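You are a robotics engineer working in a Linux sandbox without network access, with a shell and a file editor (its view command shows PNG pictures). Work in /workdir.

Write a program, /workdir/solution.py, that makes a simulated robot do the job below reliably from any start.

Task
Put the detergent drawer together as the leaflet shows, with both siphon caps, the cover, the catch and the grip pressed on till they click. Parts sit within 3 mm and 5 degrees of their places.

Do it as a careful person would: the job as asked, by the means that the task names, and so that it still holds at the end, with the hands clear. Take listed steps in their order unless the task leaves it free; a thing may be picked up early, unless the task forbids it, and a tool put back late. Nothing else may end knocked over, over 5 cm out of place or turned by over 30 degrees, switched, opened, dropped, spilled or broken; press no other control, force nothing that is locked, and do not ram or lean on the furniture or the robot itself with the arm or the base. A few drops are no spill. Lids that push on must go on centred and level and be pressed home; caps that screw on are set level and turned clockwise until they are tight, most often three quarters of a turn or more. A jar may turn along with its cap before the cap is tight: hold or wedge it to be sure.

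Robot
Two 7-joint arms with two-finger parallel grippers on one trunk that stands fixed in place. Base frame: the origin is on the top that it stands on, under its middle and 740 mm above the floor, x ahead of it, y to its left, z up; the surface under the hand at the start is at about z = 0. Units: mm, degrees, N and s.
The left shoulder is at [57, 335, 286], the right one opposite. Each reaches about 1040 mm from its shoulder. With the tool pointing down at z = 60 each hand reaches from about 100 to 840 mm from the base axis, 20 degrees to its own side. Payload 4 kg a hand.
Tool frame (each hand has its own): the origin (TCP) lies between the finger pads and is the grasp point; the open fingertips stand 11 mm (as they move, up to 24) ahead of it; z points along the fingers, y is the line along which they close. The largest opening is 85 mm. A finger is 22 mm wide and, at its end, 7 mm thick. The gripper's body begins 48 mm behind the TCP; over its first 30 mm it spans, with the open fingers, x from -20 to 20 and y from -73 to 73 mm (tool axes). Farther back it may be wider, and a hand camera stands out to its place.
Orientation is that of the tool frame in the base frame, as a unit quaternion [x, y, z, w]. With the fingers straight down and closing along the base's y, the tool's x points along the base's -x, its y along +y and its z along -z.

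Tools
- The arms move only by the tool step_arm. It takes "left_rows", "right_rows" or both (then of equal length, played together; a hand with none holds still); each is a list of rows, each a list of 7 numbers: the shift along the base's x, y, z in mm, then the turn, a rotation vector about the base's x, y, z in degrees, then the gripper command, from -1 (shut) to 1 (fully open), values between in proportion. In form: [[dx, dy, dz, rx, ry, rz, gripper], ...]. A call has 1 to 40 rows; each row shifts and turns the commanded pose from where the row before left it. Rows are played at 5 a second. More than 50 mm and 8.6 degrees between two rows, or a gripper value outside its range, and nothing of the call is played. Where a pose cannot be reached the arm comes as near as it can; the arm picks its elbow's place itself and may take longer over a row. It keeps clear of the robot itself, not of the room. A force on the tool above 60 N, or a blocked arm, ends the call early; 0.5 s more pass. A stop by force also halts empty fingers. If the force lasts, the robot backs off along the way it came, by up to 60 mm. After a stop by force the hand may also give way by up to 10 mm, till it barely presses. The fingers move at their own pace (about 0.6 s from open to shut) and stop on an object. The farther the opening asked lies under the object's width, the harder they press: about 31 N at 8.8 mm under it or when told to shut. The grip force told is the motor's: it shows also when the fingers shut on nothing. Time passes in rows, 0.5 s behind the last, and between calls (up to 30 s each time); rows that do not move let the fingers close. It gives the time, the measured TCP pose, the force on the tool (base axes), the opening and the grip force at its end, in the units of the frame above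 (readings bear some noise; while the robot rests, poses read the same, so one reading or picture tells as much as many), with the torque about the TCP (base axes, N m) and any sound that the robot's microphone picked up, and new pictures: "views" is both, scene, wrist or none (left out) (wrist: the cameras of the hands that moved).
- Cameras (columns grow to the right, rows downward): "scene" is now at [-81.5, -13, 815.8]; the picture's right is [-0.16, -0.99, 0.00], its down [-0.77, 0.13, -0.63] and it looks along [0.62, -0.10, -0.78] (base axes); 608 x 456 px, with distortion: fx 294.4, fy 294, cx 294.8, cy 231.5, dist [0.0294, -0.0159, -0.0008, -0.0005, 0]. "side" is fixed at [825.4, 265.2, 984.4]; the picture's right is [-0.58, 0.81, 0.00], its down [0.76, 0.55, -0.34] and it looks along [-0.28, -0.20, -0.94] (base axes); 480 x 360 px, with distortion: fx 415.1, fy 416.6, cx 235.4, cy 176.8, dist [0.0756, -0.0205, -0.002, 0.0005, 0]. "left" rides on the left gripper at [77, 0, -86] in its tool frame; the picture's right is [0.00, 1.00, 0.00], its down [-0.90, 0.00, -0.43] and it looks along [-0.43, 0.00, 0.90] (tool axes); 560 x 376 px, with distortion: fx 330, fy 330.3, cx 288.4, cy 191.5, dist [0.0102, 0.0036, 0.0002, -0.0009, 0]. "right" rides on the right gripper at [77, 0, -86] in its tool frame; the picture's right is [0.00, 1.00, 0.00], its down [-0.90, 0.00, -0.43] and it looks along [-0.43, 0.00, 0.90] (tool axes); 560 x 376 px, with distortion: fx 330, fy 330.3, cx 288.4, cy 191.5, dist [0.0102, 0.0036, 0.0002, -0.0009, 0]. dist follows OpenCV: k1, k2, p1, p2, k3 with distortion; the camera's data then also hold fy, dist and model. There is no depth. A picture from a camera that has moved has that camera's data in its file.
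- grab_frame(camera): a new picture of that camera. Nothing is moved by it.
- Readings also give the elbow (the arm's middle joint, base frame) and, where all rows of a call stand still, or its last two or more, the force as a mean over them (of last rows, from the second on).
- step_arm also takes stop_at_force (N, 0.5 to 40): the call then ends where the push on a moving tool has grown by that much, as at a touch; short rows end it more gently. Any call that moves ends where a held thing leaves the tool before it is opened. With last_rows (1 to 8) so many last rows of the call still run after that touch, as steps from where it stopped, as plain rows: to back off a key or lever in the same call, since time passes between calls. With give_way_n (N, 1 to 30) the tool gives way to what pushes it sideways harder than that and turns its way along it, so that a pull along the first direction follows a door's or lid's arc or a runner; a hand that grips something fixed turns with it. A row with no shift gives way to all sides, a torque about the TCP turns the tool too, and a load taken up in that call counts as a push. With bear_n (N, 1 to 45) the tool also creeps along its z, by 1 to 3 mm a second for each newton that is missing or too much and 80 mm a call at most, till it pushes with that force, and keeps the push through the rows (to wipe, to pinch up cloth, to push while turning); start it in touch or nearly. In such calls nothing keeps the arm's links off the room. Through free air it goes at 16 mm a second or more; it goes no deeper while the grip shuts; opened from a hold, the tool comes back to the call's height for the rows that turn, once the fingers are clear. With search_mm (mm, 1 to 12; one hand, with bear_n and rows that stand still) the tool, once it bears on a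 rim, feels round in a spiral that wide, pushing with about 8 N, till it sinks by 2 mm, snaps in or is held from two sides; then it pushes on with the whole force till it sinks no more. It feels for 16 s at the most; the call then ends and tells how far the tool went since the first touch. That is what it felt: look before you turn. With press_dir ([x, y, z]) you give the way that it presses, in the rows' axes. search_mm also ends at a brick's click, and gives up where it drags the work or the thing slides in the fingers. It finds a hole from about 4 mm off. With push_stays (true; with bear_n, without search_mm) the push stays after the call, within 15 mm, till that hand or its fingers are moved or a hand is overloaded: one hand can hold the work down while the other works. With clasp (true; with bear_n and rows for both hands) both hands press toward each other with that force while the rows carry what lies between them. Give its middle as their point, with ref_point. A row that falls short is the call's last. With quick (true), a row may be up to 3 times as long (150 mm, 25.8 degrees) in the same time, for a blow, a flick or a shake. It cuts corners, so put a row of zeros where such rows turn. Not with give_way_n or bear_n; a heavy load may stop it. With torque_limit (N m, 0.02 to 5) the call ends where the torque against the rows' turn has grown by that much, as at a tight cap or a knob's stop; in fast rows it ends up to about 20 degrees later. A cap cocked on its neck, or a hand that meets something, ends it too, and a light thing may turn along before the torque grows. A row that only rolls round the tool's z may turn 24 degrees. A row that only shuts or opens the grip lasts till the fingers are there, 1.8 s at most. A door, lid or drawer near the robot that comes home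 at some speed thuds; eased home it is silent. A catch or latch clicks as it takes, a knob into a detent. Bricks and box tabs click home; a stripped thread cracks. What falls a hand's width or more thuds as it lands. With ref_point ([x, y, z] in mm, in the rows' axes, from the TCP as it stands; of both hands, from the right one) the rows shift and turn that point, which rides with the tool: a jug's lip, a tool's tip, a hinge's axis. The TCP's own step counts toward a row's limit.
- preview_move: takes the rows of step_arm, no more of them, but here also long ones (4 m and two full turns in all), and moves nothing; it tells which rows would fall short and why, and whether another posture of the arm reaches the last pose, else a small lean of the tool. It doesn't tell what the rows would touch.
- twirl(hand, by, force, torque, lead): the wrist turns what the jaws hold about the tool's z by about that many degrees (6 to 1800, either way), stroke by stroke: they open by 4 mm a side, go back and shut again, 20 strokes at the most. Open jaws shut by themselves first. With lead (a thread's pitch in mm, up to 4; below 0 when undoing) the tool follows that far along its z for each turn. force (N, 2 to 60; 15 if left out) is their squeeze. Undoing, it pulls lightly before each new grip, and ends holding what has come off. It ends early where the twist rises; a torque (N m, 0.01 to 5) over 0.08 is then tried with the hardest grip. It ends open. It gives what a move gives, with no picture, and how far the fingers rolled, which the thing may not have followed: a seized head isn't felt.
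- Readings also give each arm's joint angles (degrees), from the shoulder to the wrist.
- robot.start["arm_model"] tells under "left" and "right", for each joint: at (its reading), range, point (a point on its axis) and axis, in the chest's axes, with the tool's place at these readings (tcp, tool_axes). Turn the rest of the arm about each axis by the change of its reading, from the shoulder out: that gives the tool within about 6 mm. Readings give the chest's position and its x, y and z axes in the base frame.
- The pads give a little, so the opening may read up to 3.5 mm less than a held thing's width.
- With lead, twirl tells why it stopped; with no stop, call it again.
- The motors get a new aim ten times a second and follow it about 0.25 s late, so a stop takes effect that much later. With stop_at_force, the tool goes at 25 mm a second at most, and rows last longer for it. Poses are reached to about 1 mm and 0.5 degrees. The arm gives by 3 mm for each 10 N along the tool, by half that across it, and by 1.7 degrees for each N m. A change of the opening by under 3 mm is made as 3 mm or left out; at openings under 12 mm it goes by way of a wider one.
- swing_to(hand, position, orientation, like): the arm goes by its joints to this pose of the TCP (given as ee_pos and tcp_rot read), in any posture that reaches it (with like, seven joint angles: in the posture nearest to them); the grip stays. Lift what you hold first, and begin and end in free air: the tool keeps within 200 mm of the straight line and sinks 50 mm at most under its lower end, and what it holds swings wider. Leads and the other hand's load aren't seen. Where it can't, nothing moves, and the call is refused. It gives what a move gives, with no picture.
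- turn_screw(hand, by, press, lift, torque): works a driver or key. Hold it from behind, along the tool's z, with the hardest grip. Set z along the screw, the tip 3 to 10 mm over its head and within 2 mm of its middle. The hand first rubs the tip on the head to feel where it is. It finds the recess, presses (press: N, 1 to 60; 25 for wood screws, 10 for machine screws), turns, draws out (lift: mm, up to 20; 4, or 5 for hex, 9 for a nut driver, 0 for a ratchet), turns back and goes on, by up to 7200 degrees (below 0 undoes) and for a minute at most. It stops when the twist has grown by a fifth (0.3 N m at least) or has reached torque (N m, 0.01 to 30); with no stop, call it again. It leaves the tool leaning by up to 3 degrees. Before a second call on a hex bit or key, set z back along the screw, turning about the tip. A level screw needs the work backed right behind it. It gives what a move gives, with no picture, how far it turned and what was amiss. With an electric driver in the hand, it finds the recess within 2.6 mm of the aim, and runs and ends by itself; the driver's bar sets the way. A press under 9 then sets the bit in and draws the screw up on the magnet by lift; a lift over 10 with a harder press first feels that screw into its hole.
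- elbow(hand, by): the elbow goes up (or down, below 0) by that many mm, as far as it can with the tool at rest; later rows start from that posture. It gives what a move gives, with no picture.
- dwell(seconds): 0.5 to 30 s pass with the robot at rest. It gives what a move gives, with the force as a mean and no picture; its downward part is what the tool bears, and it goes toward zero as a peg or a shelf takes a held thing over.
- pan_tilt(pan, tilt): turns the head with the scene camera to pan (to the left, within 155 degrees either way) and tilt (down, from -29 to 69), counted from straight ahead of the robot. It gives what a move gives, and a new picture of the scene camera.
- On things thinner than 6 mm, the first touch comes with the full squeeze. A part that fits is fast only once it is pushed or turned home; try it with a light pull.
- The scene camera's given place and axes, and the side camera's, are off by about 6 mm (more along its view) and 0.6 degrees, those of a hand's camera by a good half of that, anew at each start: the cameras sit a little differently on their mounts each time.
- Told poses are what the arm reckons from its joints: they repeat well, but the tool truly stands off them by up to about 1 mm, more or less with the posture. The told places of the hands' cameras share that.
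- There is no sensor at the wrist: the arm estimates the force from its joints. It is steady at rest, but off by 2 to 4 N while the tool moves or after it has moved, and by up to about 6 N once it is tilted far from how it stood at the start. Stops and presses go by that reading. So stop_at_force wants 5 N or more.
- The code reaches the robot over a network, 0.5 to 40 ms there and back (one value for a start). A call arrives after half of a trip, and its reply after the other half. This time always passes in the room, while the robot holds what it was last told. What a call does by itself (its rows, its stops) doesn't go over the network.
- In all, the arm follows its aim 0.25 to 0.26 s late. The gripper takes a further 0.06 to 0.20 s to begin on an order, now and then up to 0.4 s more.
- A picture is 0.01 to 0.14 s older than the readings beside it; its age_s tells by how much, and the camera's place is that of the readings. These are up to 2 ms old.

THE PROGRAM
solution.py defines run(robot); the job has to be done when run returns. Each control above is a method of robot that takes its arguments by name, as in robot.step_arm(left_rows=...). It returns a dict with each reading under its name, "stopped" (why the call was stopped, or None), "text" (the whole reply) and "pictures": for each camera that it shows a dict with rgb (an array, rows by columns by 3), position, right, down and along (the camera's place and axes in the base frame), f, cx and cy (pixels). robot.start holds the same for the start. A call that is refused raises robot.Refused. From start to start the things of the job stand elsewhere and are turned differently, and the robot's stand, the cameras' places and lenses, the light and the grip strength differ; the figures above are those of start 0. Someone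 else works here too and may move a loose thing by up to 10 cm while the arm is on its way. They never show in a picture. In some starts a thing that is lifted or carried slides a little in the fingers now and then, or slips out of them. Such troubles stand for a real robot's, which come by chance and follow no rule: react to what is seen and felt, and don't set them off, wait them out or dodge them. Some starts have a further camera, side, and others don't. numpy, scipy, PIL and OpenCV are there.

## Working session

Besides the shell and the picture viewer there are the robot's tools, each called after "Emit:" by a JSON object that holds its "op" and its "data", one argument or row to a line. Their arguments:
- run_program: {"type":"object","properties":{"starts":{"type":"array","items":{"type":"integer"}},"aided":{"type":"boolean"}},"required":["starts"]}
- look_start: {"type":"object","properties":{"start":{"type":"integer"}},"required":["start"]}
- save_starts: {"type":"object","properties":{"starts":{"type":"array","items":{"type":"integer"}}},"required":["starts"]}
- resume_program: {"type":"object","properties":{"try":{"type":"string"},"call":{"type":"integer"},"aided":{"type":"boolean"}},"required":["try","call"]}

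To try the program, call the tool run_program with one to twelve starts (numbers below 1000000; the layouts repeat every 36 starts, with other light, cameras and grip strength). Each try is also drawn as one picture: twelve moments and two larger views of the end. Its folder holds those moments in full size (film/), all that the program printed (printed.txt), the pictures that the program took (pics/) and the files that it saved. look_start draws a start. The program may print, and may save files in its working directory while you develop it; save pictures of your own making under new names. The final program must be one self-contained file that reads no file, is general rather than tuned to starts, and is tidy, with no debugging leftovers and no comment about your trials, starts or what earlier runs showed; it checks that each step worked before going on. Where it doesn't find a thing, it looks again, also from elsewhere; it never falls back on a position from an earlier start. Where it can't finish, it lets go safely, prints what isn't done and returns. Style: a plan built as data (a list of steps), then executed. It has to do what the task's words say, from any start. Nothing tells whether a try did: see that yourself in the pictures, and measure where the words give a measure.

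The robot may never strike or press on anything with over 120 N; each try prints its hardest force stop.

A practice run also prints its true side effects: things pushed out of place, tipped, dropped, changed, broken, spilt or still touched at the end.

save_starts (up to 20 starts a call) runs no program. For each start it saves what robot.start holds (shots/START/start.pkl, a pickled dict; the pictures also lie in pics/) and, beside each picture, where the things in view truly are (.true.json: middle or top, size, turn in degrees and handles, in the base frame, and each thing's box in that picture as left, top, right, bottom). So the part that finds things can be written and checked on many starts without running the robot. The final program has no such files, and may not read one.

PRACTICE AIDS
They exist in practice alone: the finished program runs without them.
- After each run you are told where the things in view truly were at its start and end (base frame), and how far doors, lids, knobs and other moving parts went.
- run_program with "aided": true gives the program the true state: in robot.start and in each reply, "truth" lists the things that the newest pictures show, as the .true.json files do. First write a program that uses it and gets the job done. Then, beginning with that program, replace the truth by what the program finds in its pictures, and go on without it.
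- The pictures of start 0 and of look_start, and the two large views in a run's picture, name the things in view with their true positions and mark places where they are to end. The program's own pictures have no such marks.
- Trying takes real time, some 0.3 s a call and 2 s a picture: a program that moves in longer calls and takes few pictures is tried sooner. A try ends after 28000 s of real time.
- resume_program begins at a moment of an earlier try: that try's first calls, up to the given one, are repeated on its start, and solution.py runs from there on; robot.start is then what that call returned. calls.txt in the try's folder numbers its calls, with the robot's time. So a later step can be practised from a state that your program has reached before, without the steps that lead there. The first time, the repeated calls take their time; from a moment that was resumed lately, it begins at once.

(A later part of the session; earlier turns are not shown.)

```bash
cd /workdir && ls && ls runs | tail -15 && cat build.py && wc -l src/*.py && cat dev/lg.sh && cat dev/chk.py
```

```text
bak
build.py
dev
pics
runs
shots
solution.py
src
start0
tab.py
tab.txt
tab2.py
039_start6
039_start7
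040_start4
041_start100
041_start101
041_start102
041_start103
041_start104
041_start105
041_start106
041_start107
041_start108
041_start96
041_start97
041_start99
import glob,sys,re
s=''.join(open(f).read() for f in sorted(glob.glob('/workdir/src/*.py')))
if 'final' in sys.argv: s=''.join(l for l in s.splitlines(True) if not l.rstrip().endswith('#DBG'))
else:
    s+=open('/workdir/dev/dbg.py').read()
    for f in sys.argv[1:]: s+=open(f).read()
open('/workdir/solution.py','w').write(s); compile(s,'solution','exec'); print(len(s.splitlines()),'lines')
   184 src/a_geom.py
   166 src/b_parts.py
    93 src/c_kin.py
   426 src/d_vision.py
   113 src/e_rig.py
   172 src/f_room.py
   312 src/g_planner.py
   632 src/h_job.py
    34 src/i_plan.py
  2132 total
#!/bin/bash
# usage: lg.sh RUN [brief]
for d in /workdir/runs/$(printf %03d ${1%%.*})_start$( [[ $1 == *.* ]] && echo ${1#*.} || echo '*'); do echo "== $(basename $d)"
if [ "$2" = all ]; then cut -c1-220 $d/log.txt
elif [ "$2" = mid ]; then grep -v "(view\|detect" $d/log.txt | cut -c1-200
else grep -A12 Traceback $d/log.txt | cut -c1-200; grep "TROUBLE\|searched\|borne\|refused\|no way\|>>\|END" $d/log.txt | grep -v "None snap\|it sank and" | cut -c1-200; echo "snaps: $(grep -c 'snap' $d/log.txt) moves: $(grep -c MOVE $d/log.txt)"; fi; done
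"""stdin: lines 'truly, at the end' pasted; prints worst offsets from the seats in the body's frame"""
import re,sys,numpy as np
S={'liquid flap':[(45,-31.5,37)],'powder comb':[(-70,-31.5,37)],'drawer front panel':[(131.5,0,41)],'siphon cap':[(-88,31.5,24),(-32,31.5,24)],'softener cover':[(-60,31.5,58)],'release catch':[(60,31.5,50)],'drawer grip':[(135.5,0,79)]}
for l in sys.stdin:
    th=[(n.strip(),np.array(eval(p)),float(a)) for n,p,a in re.findall(r'([a-z ]+) middle (\[.*?\]), turned (\S+)',l)]
    if not th: continue
    _,b,y=th[0]; c,s=np.cos(np.radians(y)),np.sin(np.radians(y)); R=np.array([[c,-s,0],[s,c,0],[0,0,1]]); o=b*(1,1,0)-R@(4,0,0); out=[]
    for n,p,a in th[1:]:
        if n in S: out.append((min(np.linalg.norm((p-o)@R-q) for q in S[n]),0 if n in('siphon cap','release catch') else abs((a-y+90)%180-90) if 'panel' not in n else abs((a-y+180)%360-180)))
    print(len(out),np.max(out,0).round(1))
```

```bash
cd /workdir && dev/lg.sh 41 2>&1 | head -150
```

```text
== 041_start100
[60 130s]   >> step_arm stopped in row 1 (left hand): the held thing left the tool; the commanded pose is now the measured one None
[60 130s] TROUBLE the liquid flap has left the fingers
[186 343s] searched [0.44 0.17 1.47] [ 0.5 -0.1  0.9] 1
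[255 446s] searched [-0.12 -0.22  1.78] [0.5 0.3 0.8] 3
[317 541s]   >> step_arm stopped in row 15 (left hand): the force on the tool changed by as much as was asked; the commanded pose now lies on the row's line, as far along as the tool got snap
[321 552s] END cpu 105.39 pics 55
snaps: 5 moves: 10
== 041_start101
[2 25s] no way [-33.3  -0.6  11.4  52.7   0.3 101.6  89.7] [102.52 -11.09  20.   109.69  -6.33 104.16 156.15]
[2 25s] no way [-33.3  -0.6  11.4  52.7   0.3 101.6  89.7] [ 87.98 -11.22  20.   110.73 -14.69  94.59  92.29]
[2 25s] no way [-33.3  -0.6  11.4  52.7   0.3 101.6  89.7] [166.98 -38.63  20.   117.06  18.85  90.97 -45.3 ]
[300 555s] searched [-2.7  -0.9  -1.87] [-0.4 -0.3  2.7] 4
[328 597s] searched [-0.09  0.23  0.11] [1.1 0.2 1.4] 5
[332 606s] END cpu 101.97 pics 56
snaps: 5 moves: 10
== 041_start102
[308 556s]   >> step_arm stopped in row 16 (left hand): the force on the tool changed by as much as was asked; the commanded pose now lies on the row's line, as far along as the tool got snap
[311 562s] END cpu 95.64 pics 53
snaps: 5 moves: 9
== 041_start103
[185 363s] searched [-1.   -2.09  2.77] [1.5 0.6 0.3] 1
[314 570s]   >> step_arm stopped in row 16 (left hand): the force on the tool changed by as much as was asked; the commanded pose now lies on the row's line, as far along as the tool got snap
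[319 587s] END cpu 100.77 pics 55
snaps: 5 moves: 9
== 041_start104
[321 574s]   >> step_arm stopped in row 14 (left hand): the force on the tool changed by as much as was asked; the commanded pose now lies on the row's line, as far along as the tool got snap
[326 591s] END cpu 99.94 pics 53
snaps: 5 moves: 9
== 041_start105
[282 539s] searched [-0.57 -1.71  1.95] [ 0.4 -0.5  4.8] 3
[355 663s] END cpu 99.51 pics 60
snaps: 5 moves: 11
== 041_start106
[40 111s]   >> swing_to stopped (left hand): the held thing left the tool; the commanded pose is now the measured one None
[40 111s] TROUBLE the powder comb has left the fingers
[217 422s]   >> step_arm stopped in row 3 (left hand): the held thing left the tool; the commanded pose is now the measured one None
[217 422s] TROUBLE the softener cover has left the fingers
[358 628s]   >> step_arm stopped in row 12 (left hand): the force on the tool changed by as much as was asked; the commanded pose now lies on the row's line, as far along as the tool got snap
[362 636s] END cpu 107.58 pics 63
snaps: 5 moves: 11
== 041_start107
[351 620s]   >> step_arm stopped in row 14 (right hand): the force on the tool changed by as much as was asked; the commanded pose now lies on the row's line, as far along as the tool got snap
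[354 626s] END cpu 96.07 pics 59
snaps: 5 moves: 11
== 041_start108
[149 285s] TROUBLE the second siphon cap is not where it was
[203 401s] searched [ 0.72 -0.41  1.97] [ 0.4 -1.2  8.3] 1
[269 518s] searched [0.28 0.02 1.84] [1.8 1.8 5.9] 3
[326 613s]   >> step_arm stopped in row 15 (right hand): the force on the tool changed by as much as was asked; the commanded pose now lies on the row's line, as far along as the tool got snap
[329 618s] END cpu 102.88 pics 58
snaps: 5 moves: 10
== 041_start96
[155 295s] refused [ 43.1  45.3  30.9  97.1  77.6 -22.8 -48. ] [ 53.19  40.02  13.24 100.42  86.5    4.39  10.28]
[241 450s] searched [-0.04  0.57  2.18] [ 0.8 -0.8 -0.5] 3
[277 509s] searched [-0.73 -0.76 -1.64] [-0.4 -0.6  0.5] 4
[314 572s] END cpu 98.32 pics 52
snaps: 5 moves: 8
== 041_start97
[279 528s] searched [ 1.25 -0.07  1.61] [ 0.1 -1.  11.7] 3
[340 634s]   >> step_arm stopped in row 16 (left hand): the force on the tool changed by as much as was asked; the commanded pose now lies on the row's line, as far along as the tool got snap
[343 642s] no way [ 13.7  -0.3  13.8  52.2  -0.1 102.2 -90. ] [  0.   0.  -0.  52.  -0. 102. -90.]
[343 642s] no way [ 13.7  -0.3  13.8  52.2  -0.1 102.2 -90. ] [  0.   0.  -0.  52.  -0. 102. -90.]
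[343 642s] no way [ 13.7  -0.3  13.8  52.2  -0.1 102.2 -90. ] [  0.   0.  -0.  52.  -0. 102. -90.]
[343 642s] no way [ 13.7  -0.3  13.8  52.2  -0.1 102.2 -90. ] [  0.   0.  -0.  52.  -0. 102. -90.]
[343 642s] no way [ 13.7  -0.3  13.8  52.2  -0.1 102.2 -90. ] [  0.   0.  -0.  52.  -0. 102. -90.]
[343 642s] no way [ 13.7  -0.3  13.8  52.2  -0.1 102.2 -90. ] [  0.   0.  -0.  52.  -0. 102. -90.]
[343 642s] no way [ 13.7  -0.3  13.8  52.2  -0.1 102.2 -90. ] [  0.   0.  -0.  52.  -0. 102. -90.]
[343 642s] no way [ 13.7  -0.3  13.8  52.2  -0.1 102.2 -90. ] [  0.   0.  -0.  52.  -0. 102. -90.]
[343 642s] no way [ 13.7  -0.3  13.8  52.2  -0.1 102.2 -90. ] [  0.   0.  -0.  52.  -0. 102. -90.]
[343 642s] END cpu 96.23 pics 56
snaps: 5 moves: 10
== 041_start99
[79 158s] TROUBLE the first siphon cap is not where it was
[144 285s] searched [-0.06  1.13  0.71] [2.6 0.4 9.5] 0
[334 605s] END cpu 97.04 pics 58
snaps: 5 moves: 9
```

```bash
cd /workdir && python build.py final && cp solution.py bak/solution_042.py && sed -n 1,460p solution.py
```

```text
2098 lines
"""Assembles a washing machine's detergent drawer with two arms.

The parts are found by fitting solid models to the cameras' pictures.  Each step of PLAN is carried out by
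choosing a hand and a grasp that reach both the part and its seat (setting the part down in between where
none does), measuring part and seat once more just before they meet, and checking the outcome.
Lengths are in mm, angles in degrees, poses are 4 x 4 matrices in the base frame.
"""
import contextlib
import copy
import functools
import itertools
from dataclasses import dataclass, field, replace

import cv2
import numpy as np
from scipy import ndimage
from scipy.spatial.transform import Rotation


class Failed(Exception):
    """An attempt did not work; the step may be tried again."""


# ---------------------------------------------------------------- poses and solids

def pose(x=0.0, y=0.0, z=0.0, rx=0.0, ry=0.0, rz=0.0):
    """A shift, and a turn given as a rotation vector."""
    T = np.eye(4)
    T[:3, :3] = cv2.Rodrigues(np.radians([rx, ry, rz]))[0]
    T[:3, 3] = x, y, z
    return T


def inverse(T):
    out = np.eye(4)
    out[:3, :3] = T[:3, :3].T
    out[:3, 3] = -T[:3, :3].T @ T[:3, 3]
    return out


def apply(T, points):
    return np.asarray(points, float) @ T[:3, :3].T + T[:3, 3]


def shifted(T, by):
    out = T.copy()
    out[:3, 3] += by
    return out


def raised(T, by):
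    return shifted(T, (0, 0, by))


def turn_between(A, B):
    """The rotation vector, in base axes, that turns pose A into pose B."""
    return Rotation.from_matrix(B[:3, :3] @ A[:3, :3].T).as_rotvec(degrees=True)


def norm(v, axis=-1):
    return np.linalg.norm(v, axis=axis)


def unit(v):
    v = np.asarray(v, float)
    return v / np.maximum(norm(v)[..., None], 1e-9)


def angle(a, b):
    return np.degrees(np.arccos(np.clip(np.dot(unit(a), unit(b)), -1, 1)))


def heading(v):
    return np.degrees(np.arctan2(v[1], v[0]))


def wrap(degrees):
    return (np.asarray(degrees) + 180) % 360 - 180


class Solid:
    """A convex solid about (x, y), lofted through sections (z, half length, half width, corner radius)."""

    def __init__(self, x, y, sections, frame=None):
        smooth = 7 if sections[0][3] > 3 else 3 if sections[0][3] else 1
        rings = []
        for z, hx, hy, r in sections:
            ring = []
            for k, (sx, sy) in enumerate(((1, 1), (-1, 1), (-1, -1), (1, -1))):
                for a in np.radians(90 * k + 90 * (np.arange(smooth) + 0.5) / smooth):
                    ring.append((x + sx * (hx - r) + 1.003 * r * np.cos(a), y + sy * (hy - r) + 1.003 * r * np.sin(a), z))
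            rings.append(ring)
        rings = apply(np.eye(4) if frame is None else frame, rings)
        up = np.array([0, 0, 1.0]) if frame is None else frame[:3, 2]
        following = np.roll(rings, -1, 1)
        sides = unit(np.cross(following[:-1] - rings[:-1], rings[1:] - rings[:-1]))
        caps = np.broadcast_to(up, sides[:1].shape)
        bands = np.concatenate([-caps, sides, caps])
        self.corners = rings.reshape(-1, 3)
        self.normals = np.vstack([sides.reshape(-1, 3), -up, up])
        self.offsets = np.r_[(sides * rings[:-1]).sum(-1).ravel(), -up @ rings[0, 0], up @ rings[-1, 0]]
        self.edges = np.vstack([np.stack([rings, following, bands[:-1], bands[1:]], 2).reshape(-1, 4, 3),
                                np.stack([rings[:-1], rings[1:], np.roll(sides, 1, 1), sides], 2).reshape(-1, 4, 3)])

    def moved(self, T):
        other = copy.copy(self)
        other.corners, other.normals = apply(T, self.corners), self.normals @ T[:3, :3].T
        other.offsets = self.offsets + other.normals @ T[:3, 3]
        other.edges = np.hstack([apply(T, self.edges[:, :2]), self.edges[:, 2:] @ T[:3, :3].T])
        return other

    def distance(self, points):
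        """A lower bound of the distance to the solid, below zero inside."""
        return (points @ self.normals.T - self.offsets).max(-1)

    def hides(self, eye, points, margin=0.0):
        start = self.normals @ eye - self.offsets - margin
        slope = (points - eye) @ self.normals.T
        slope[np.abs(slope) < 1e-9] = 1e-9
        t = -start / slope
        enter = np.where(slope < 0, t, 0).max(1)
        leave = np.where(slope > 0, t, 1).min(1)
        return np.maximum(enter, 0) < np.minimum(leave, 1)


def block(x0, x1, y0, y1, z0, z1, radius=0.0, top=(0, 0), bottom=(0, 0), frame=None):
    """A box with rounded upright edges; top and bottom are chamfers: (inset along x, inset along y)."""
    hx, hy = abs(x1 - x0) / 2, abs(y1 - y0) / 2

    def end(z, chamfer, inward):
        sections = [(z, hx - chamfer[0], hy - chamfer[1], max(radius - max(chamfer), min(radius, 0.3)))]
        return sections + [(z + inward * max(chamfer), hx, hy, radius)] * bool(max(chamfer))
    return Solid((x0 + x1) / 2, (y0 + y1) / 2, end(z0, bottom, 1) + end(z1, top, -1)[::-1], frame)


def rod(x, y, radius, z0, z1, chamfer=(0, 0)):
    """An upright cylinder; the chamfer at its top is (inset, height)."""
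    rings = [(z0, radius), (z1 - chamfer[1], radius)] + [(z1, radius - chamfer[0])] * any(chamfer)
    return Solid(x, y, [(z, r, r, r) for z, r in rings])


def edge_points(edges, spacing):
    """Points along edges (start, end, normals of the two faces), with their directions and those normals."""
    counts = np.ceil(norm(edges[:, 1] - edges[:, 0]) / spacing - 0.37).clip(1).astype(int)
    share = np.concatenate([(np.arange(n) + 0.5) / n for n in counts])[:, None]
    edges = np.repeat(edges, counts, 0)
    steps = (edges[:, 1] - edges[:, 0]) / np.repeat(counts, counts)[:, None]
    return edges[:, 0] + share * (edges[:, 1] - edges[:, 0]), steps, edges[:, 2:]


class Shape:
    """Convex solids joined into one thing, with points along its outward edges and along marks on its faces."""

    def __init__(self, *solids, spacing=2.0, marks=None):
        self.solids = solids
        self.corners = np.vstack([s.corners for s in solids])
        self.low, self.high = self.corners.min(0), self.corners.max(0)
        self.middle = (self.low + self.high) / 2
        self.radius = norm(self.corners - self.middle).max()
        points, steps, faces = edge_points(np.vstack([s.edges for s in solids]), spacing)
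        bare = np.min([self.distance(points + 0.2 * faces[:, k] - 0.06 * faces[:, 1 - k]) for k in (0, 1)], 0) > 0
        outline = [(points[bare], steps[bare], faces[bare])] + ([] if marks is None else [edge_points(marks, spacing / 2)])
        self.points, self.steps, self.faces = (np.concatenate(a) for a in zip(*outline))
        self.marked = np.arange(len(self.points)) >= bare.sum()
        self.sharp = (self.faces[:, 0] * self.faces[:, 1]).sum(1) < 0.68

    def distance(self, points):
        return np.min([s.distance(points) for s in self.solids], 0)

    def filling(self):
        """Points spread evenly through the thing, and the volume that each stands for."""
        points = np.random.default_rng(0).uniform(self.low, self.high, (3000, 3))
        return points[self.distance(points) < 0], np.prod(self.high - self.low) / len(points)

    def hides(self, eye, points, margin=0.0):
        return np.any([s.hides(eye, points, margin) for s in self.solids], 0)

    def seen_from(self, eye):
        """Which edge points show from eye."""
        facing = np.einsum("nkj,nj->nk", self.faces, unit(eye - self.points))
        shown = (facing > 0).sum(1)
        index = np.flatnonzero(np.where(self.marked, facing[:, 0] > 0.25, (shown == 1) | (shown == 2) & self.sharp))
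        return index[~self.hides(eye, self.points[index] + 0.15 * unit(self.faces[index].sum(1)))]


# ---------------------------------------------------------------- the parts and the gripper

# Colours as (log red / green, log blue / green), less those of the table top.
WHITE, GREY, BLUE = (-0.10, -0.23), (-0.13, -0.16), (-0.50, 0.28)
RED, TEAL, BROWN = (0.85, -0.28), (-0.85, -0.21), (0.11, -0.39)
FLOOR = 4          # the thickness of the body's floor


@dataclass
class Pinch:
    """A place on a part where the fingers can close along an axis, reaching depth beyond it.

    So many copies of it stand round z, the fingers may be set off sideways from it by up to play, and each pad has
    to touch more than area.
    """
    point: tuple
    axis: str
    width: float
    depth: float
    cost: float = 0.0
    copies: int = 1
    play: float = 0.0
    area: float = 12.0


@dataclass(eq=False)
class Kind:
    """A kind of thing.  Its frame is at the middle of its underside, z up as it sits in the drawer.

    It looks the same after each of so many turns about z, may also lie in the tipped poses, may have a socket
    of these half widths in its underside, is given a berth by the arms, and is searched for by its outline at
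    the height level (else at about its middle).
    """
    shape: Shape
    colours: list
    turns: int
    pinches: tuple = ()
    tipped: tuple = ()
    socket: tuple = None
    berth: float = 0.0
    level: float = None
    rests: list = field(init=False)

    def __post_init__(self):
        self.rests = [self.grounded(T) for T in (np.eye(4), *self.tipped)]

    def grounded(self, T):
        """T lowered till the thing touches the table."""
        return raised(T, -apply(T, self.shape.corners)[:, 2].min())


@dataclass(eq=False)
class Thing:
    """A thing's last known pose.

    It may be astray from there, have tumbled in among others, or have its socket at the other end; misses counts
    how often it has had to be looked for since it was last gripped.
    """
    name: str
    kind: Kind
    pose: np.ndarray = None
    astray: bool = False
    tumbled: bool = False
    socket_seen: bool = False
    misses: int = 0

    @property
    def middle(self):
        return apply(self.pose, self.kind.shape.middle)


def body_shape():
    walls = [block(-120, 120, 61.5, 64.8, 0, 50), block(-120, 120, -64.8, -61.5, 0, 50),
             block(-120, -117, -61.5, 61.5, 0, 50), block(117, 120, -61.5, 61.5, 0, 50),
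             block(-117, 117, -1.5, 1.5, 0, 50), block(-3, 3, 1.5, 61.5, 0, 50), block(-117, 117, -61.5, 61.5, 0, FLOOR)]
    rail = [block(120, 124.7, -10, 10, 0, 50), block(124.7, 128.3, -20, 20, 0, 50, top=(0.8, 2.5))]
    posts = [rod(x, 31.5, 5, 0, height, (1, 1)) for x, height in ((-88, 36), (-32, 36), (60, 52))] + [rod(60, 31.5, 9, 0, 40)]
    ribs = [block(x + 2.5 * side, x + 6.3 * side, y, y + 6, 0, 46) for x in (-70, 45) for side in (-1, 1) for y in (-61.5, -7.5)]
    return Shape(*walls, *rail, *posts, *ribs, spacing=4)


def joined(whole, part, T):
    """The kind of thing that comes of fitting a part to a whole, at pose T in its frame."""
    shape = Shape(*whole.shape.solids, *[solid.moved(T) for solid in part.shape.solids], spacing=4)
    return Kind(shape, whole.colours + part.colours, 1, level=25)


def plate(colour):
    shape = Shape(block(-2, 2, -29.4, 29.4, 0, 44), block(-2, 2, -14, 14, 44, 66))
    pinches = Pinch((0, 0, 58), "y", 28, 7), Pinch((0, 0, 58), "x", 4, 7, 15), Pinch((0, 0, 58), "y", 28, 2.2, 15, play=11, area=7)
    return Kind(shape, [colour], 2, pinches, (pose(ry=90),))


BODY = Kind(body_shape(), [WHITE], 1)
STAND = Kind(Shape(block(-50, 50, -40, 40, 0, 18)), [BROWN, BLUE, GREY], 2)
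COMB, FLAP = plate(GREY), plate(BLUE)
CAP = Kind(Shape(rod(0, 0, 8.9, 0, 38.7, (1, 1.2))), [BLUE], 24,
           (Pinch((0, 0, 26), "x", 17.8, 7, copies=12), Pinch((0, 0, 19.35), "z", 38.7, 7, 25, play=7)), (pose(ry=90),), (6, 6))
COVER = Kind(Shape(block(-59, 59, -32, 32, 4.5, 7.5), block(-56, 56, -29, 29, 0, 4.5), block(-22, 22, -5, 5, 7.5, 26, 2)), [TEAL], 2,
             (Pinch((0, 0, 18), "y", 10, 7), Pinch((0, 0, 18), "x", 44, 7, 12)))
CATCH = Kind(Shape(rod(0, 0, 11.9, 0, 19, (1.5, 1.8))), [RED], 24,
             (Pinch((0, 0, 11), "x", 23.7, 7, copies=12), Pinch((0, 0, 9.5), "z", 19, 9, 25, play=7)), (pose(ry=90),), (6, 6))
PANEL = Kind(Shape(block(-7, 7, -78, 78, 0, 70, 2), block(-4, 4, -15, 15, 70, 80), block(-15, -7, 12, 26, 0, 50),
                   block(-15, -7, -26, -12, 0, 50), block(-15, -7, -26, 26, 50, 55), spacing=3), [WHITE], 1,
             (Pinch((0, 0, 66), "x", 14, 9), Pinch((0, 0, 75), "y", 30, 6, 20, play=8), Pinch((-11, 0, 42), "y", 52, 4, 10)),
             (pose(ry=90), pose(ry=-90)))
GRIP = Kind(Shape(block(-10, 10, -40, 40, 0, 16)), [GREY], 2,
            (Pinch((0, 0, 9), "x", 20, 6), Pinch((0, 0, 9), "y", 80, 6, 30)), (pose(ry=90),), (4.5, 15.5))
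LEAFLET = Kind(Shape(block(-210, 210, 0, 2, 0, 300, frame=pose(y=-96.5, z=1, rx=-28)), block(-208, 208, -90, 96, 0, 3), spacing=8),
               [WHITE], 1, berth=8, level=2)
TRUNK = Kind(Shape(rod(0, 0, 50, 0, 38), block(-38, 38, -38, 38, 38, 80, 12), block(-125, 70, -28, 28, 80, 100),
                   block(-115, 10, -22, 22, 100, 720), block(-150, 0, -80, 80, 720, 900), spacing=99), [WHITE], 1, berth=4)
COLUMN = Kind(Shape(rod(0, 0, 50, 0, 340), spacing=99), [WHITE], 1, berth=12)

NOMINAL_CAMERA = pose(77, 0, -85.35, -19.97, -19.97, 88.34)


def fingertip(opening):
    """How far the fingertips stand ahead of the tool's origin: the fingers swing on links."""
    return np.sqrt(57.15 ** 2 - (opening / 2 - 5.3) ** 2) - 32.7


def finger_shape(opening):
    """The fingers as the hand's camera sees them, with the clear edges of the pads as marks."""
    inner, tip = opening / 2, fingertip(opening) + 1
    outer = inner + 6.6
    lines = np.array([[(11, outer, -36), (11, outer, -5)], [(11, inner + 1.5, -37.6), (11, outer, -37.6)],
                      [(11, inner + 1.5, -3.7), (11, outer - 1, -3.7)], [(-11, inner, -36), (-11, inner, -5)],
                      [(-7, inner, 0), (7, inner, 0)]]) + (0, 0, tip)
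    lines = np.vstack([lines, lines * (1, -1, 1)])
    marks = np.concatenate([lines, np.broadcast_to(unit(NOMINAL_CAMERA[:3, 3]), lines.shape)], 1)
    solids = []
    for side in (-1, 1):
        solids += [block(-11, 11, side * inner, side * outer, tip - 38, tip),
                   block(-9, 9, side * outer, side * (inner + 15), tip - 40, tip - 8),
                   block(-14, 14, side * (inner + 2), side * (inner + 32), tip - 70, tip - 43),
                   block(-17, 17, side * max(inner - 8, 6), side * 70, -75, tip - 62)]
    return Shape(*solids, marks=marks)


def between_fingers(opening, closed):
    """Points, as balls without size, that fill the space through which the pads close."""
    return np.array([(x, side * y, fingertip(closed) - z, 0) for x in (-11, -5.5, 0, 5.5, 11) for side in (-1, 1)
                     for y in np.arange(closed / 2 - 2, opening / 2, 2) for z in (0, 7, 14)])


def gripper_balls(opening, closed, snug=False):
    """Balls (x, y, z, radius) that fill the hand, its fingers opened to opening and as long as when closed.

    Unless snug, they leave a little to spare behind the fingers.
    """
    half, tip = opening / 2, fingertip(closed)
    side = [(x, half + 3.3, tip - z, 3.3) for x in (-8, -2.7, 2.7, 8) for z in (3, 9, 15, 22, 30)]
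    if snug:
        side += [(x, half + 9.7, tip - z, 3.2) for x in (-4.5, 0, 4.5) for z in range(10, 36, 4)]
        side += [(x, half + 13, tip - 49, 13) for x in (-5, 5)]
    else:
        side += [(x, half + 8, tip - z, 7) for x in (-4, 4) for z in (15, 25, 35)]
        side += [(x, half + 16, tip - 50, 15) for x in (-5, 5)]
    side += [(0, half / 2 + 32, -45, 20), (0, 52, -62, 22), (0, 20, -68, 24)]
    side += [(60, 28, -163, 28), (11, half, tip, 0), (-11, half, tip, 0), (11, half + 6.6, tip, 0), (-11, half + 6.6, tip, 0)]
    middle = [(0, 0, -85, 40), (0, 0, -120, 48), (0, 0, -165, 50), (80, 0, -106, 25), (93, 0, -106, 25), (50, 0, -125, 22),
              (-42, 0, -109, 27)]
    return np.vstack([side, np.array(side) * (1, -1, 1, 1), middle])


# ---------------------------------------------------------------- arm kinematics

def about_z(degrees):
    c, s = np.cos(np.radians(degrees)), np.sin(np.radians(degrees))
    return np.array([[c, -s, 0], [s, c, 0], [0, 0, 1]])


def about_y(degrees):
    c, s = np.cos(np.radians(degrees)), np.sin(np.radians(degrees))
    return np.array([[c, 0, s], [0, 1, 0], [-s, 0, c]])


class Chain:
    """The joints of one arm: shoulder (three), elbow, wrist (three)."""

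    def __init__(self, model, chest):
        self.limits = np.array(model["range"], float)
        self.axes = unit(model["axis"]) @ chest[:3, :3].T
        self.points = apply(chest, model["point"])
        self.tool = pose(*model["tcp"])
        self.tool[:3, :3] = Rotation.from_matrix(np.array(model["tool_axes"]).T).as_matrix()
        self.tool = chest @ self.tool
        self.tool, self.points, self.axes = self.forward(-np.array(model["at"]))
        self.signs = np.sign(self.axes[np.arange(7), [2, 1, 2, 1, 2, 1, 2]])
        self.shoulder = np.r_[self.points[0, :2], self.points[1, 2]]
        self.upper, self.fore, self.hand = np.diff(np.r_[self.points[1::2, 2], self.tool[2, 3]])

    def forward(self, joints):
        """The tool's pose, and a point on each joint's axis with its direction."""
        R, t, points, axes = np.eye(3), np.zeros(3), [], []
        for axis, point, q in zip(self.axes, self.points, np.radians(joints)):
            points.append(R @ point + t)
            axes.append(R @ axis)
            R = R @ cv2.Rodrigues(axis * q)[0]
            t = points[-1] - R @ point
        T = np.eye(4)
        T[:3, :3], T[:3, 3] = R, t
        return T @ self.tool, np.array(points), np.array(axes)

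    def follow(self, joints, goal, rounds=3, keep=None):
        """The joints that reach goal with the least motion from these; joint number keep stays."""
        joints = np.array(joints, float)
        for _ in range(rounds):
            T, points, axes = self.forward(joints)
            J = np.hstack([np.cross(axes, T[:3, 3] - points) / 300, axes]).T
            if keep is not None:
                J[:, keep] = 0
            error = np.r_[(goal[:3, 3] - T[:3, 3]) / 300, cv2.Rodrigues(goal[:3, :3] @ T[:3, :3].T)[0].ravel()]
            joints += np.degrees(J.T @ np.linalg.solve(J @ J.T + 1e-4 * np.eye(6), error))
        return joints

    def posture(self, goal, swivel):
        """Nearly the joints that reach goal with the elbow up and the upper arm rolled by swivel, or None."""
        reach = goal[:3, 3] - self.hand * goal[:3, 2] - self.shoulder
        bend = (reach @ reach - self.upper ** 2 - self.fore ** 2) / (2 * self.upper * self.fore)
        if abs(bend) >= 1:
            return None
        bend = np.degrees(np.arccos(bend))
        v = about_z(swivel) @ ([0, 0, self.upper] + about_y(bend)[:, 2] * self.fore)
        ahead = reach[:2] @ reach[:2] - v[1] ** 2
        if ahead < 100:
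            return None
        first = wrap(heading(reach) - heading((np.sqrt(ahead), v[1])))
        second = heading((reach[2], np.sqrt(ahead))) - heading((v[2], v[0]))
        R = (about_z(first) @ about_y(second) @ about_z(swivel) @ about_y(bend)).T @ goal[:3, :3] @ self.tool[:3, :3].T
        side = 1 if R[0, 2] > -0.5 * np.hypot(R[0, 2], R[1, 2]) else -1
        wrist = heading(side * R[:2, 2]), side * angle(R[:, 2], (0, 0, 1)), heading(side * R[2, :2] * (-1, 1))
        return np.r_[first, second, swivel, bend, wrist] * self.signs

    def brought(self, joints, position):
        """The joints that bring the tool to position while the wrist stays as it is."""
        joints, used = np.array(joints, float), [0, 1, 3]
        for _ in range(12):
            T, points, axes = self.forward(joints)
            error = position - T[:3, 3]
            if norm(error) < 1:
                break
            J = np.cross(axes, T[:3, 3] - points)[used].T
            joints[used] += np.degrees(J.T @ np.linalg.solve(J @ J.T + 900 * np.eye(3), error * min(1, 80 / norm(error))))
        return joints

    def lifted(self, joints, by):
        return self.brought(joints, self.forward(joints)[0][:3, 3] + (0, 0, by))

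    def slack(self, joints):
        """How far the joints are from their nearest limit, or from a stretched elbow."""
        return min((joints - self.limits[:, 0]).min(), (self.limits[:, 1] - joints).min(), joints[3] - 12)

    def ease(self, joints):
        """The slack for straight moves of the tool, which also need a bent wrist."""
        return min(self.slack(joints), abs(joints[5]) - 6)


# ---------------------------------------------------------------- seeing

def camera_pose(picture):
    T = pose(*picture["position"])
    T[:3, :3] = Rotation.from_matrix(np.stack([picture["right"], picture["down"], picture["along"]], 1)).as_matrix()
    return T


class View:
    """A picture, its camera's pose, and the shapes (with their poses) that ride along in it: the fingers, then their load."""

    def __init__(self, picture, camera, own=()):
        self.lens, self.pose, self.own = picture, camera, own
        self.eye = self.pose[:3, 3]
        rgb = np.asarray(picture["rgb"], np.float32)
```

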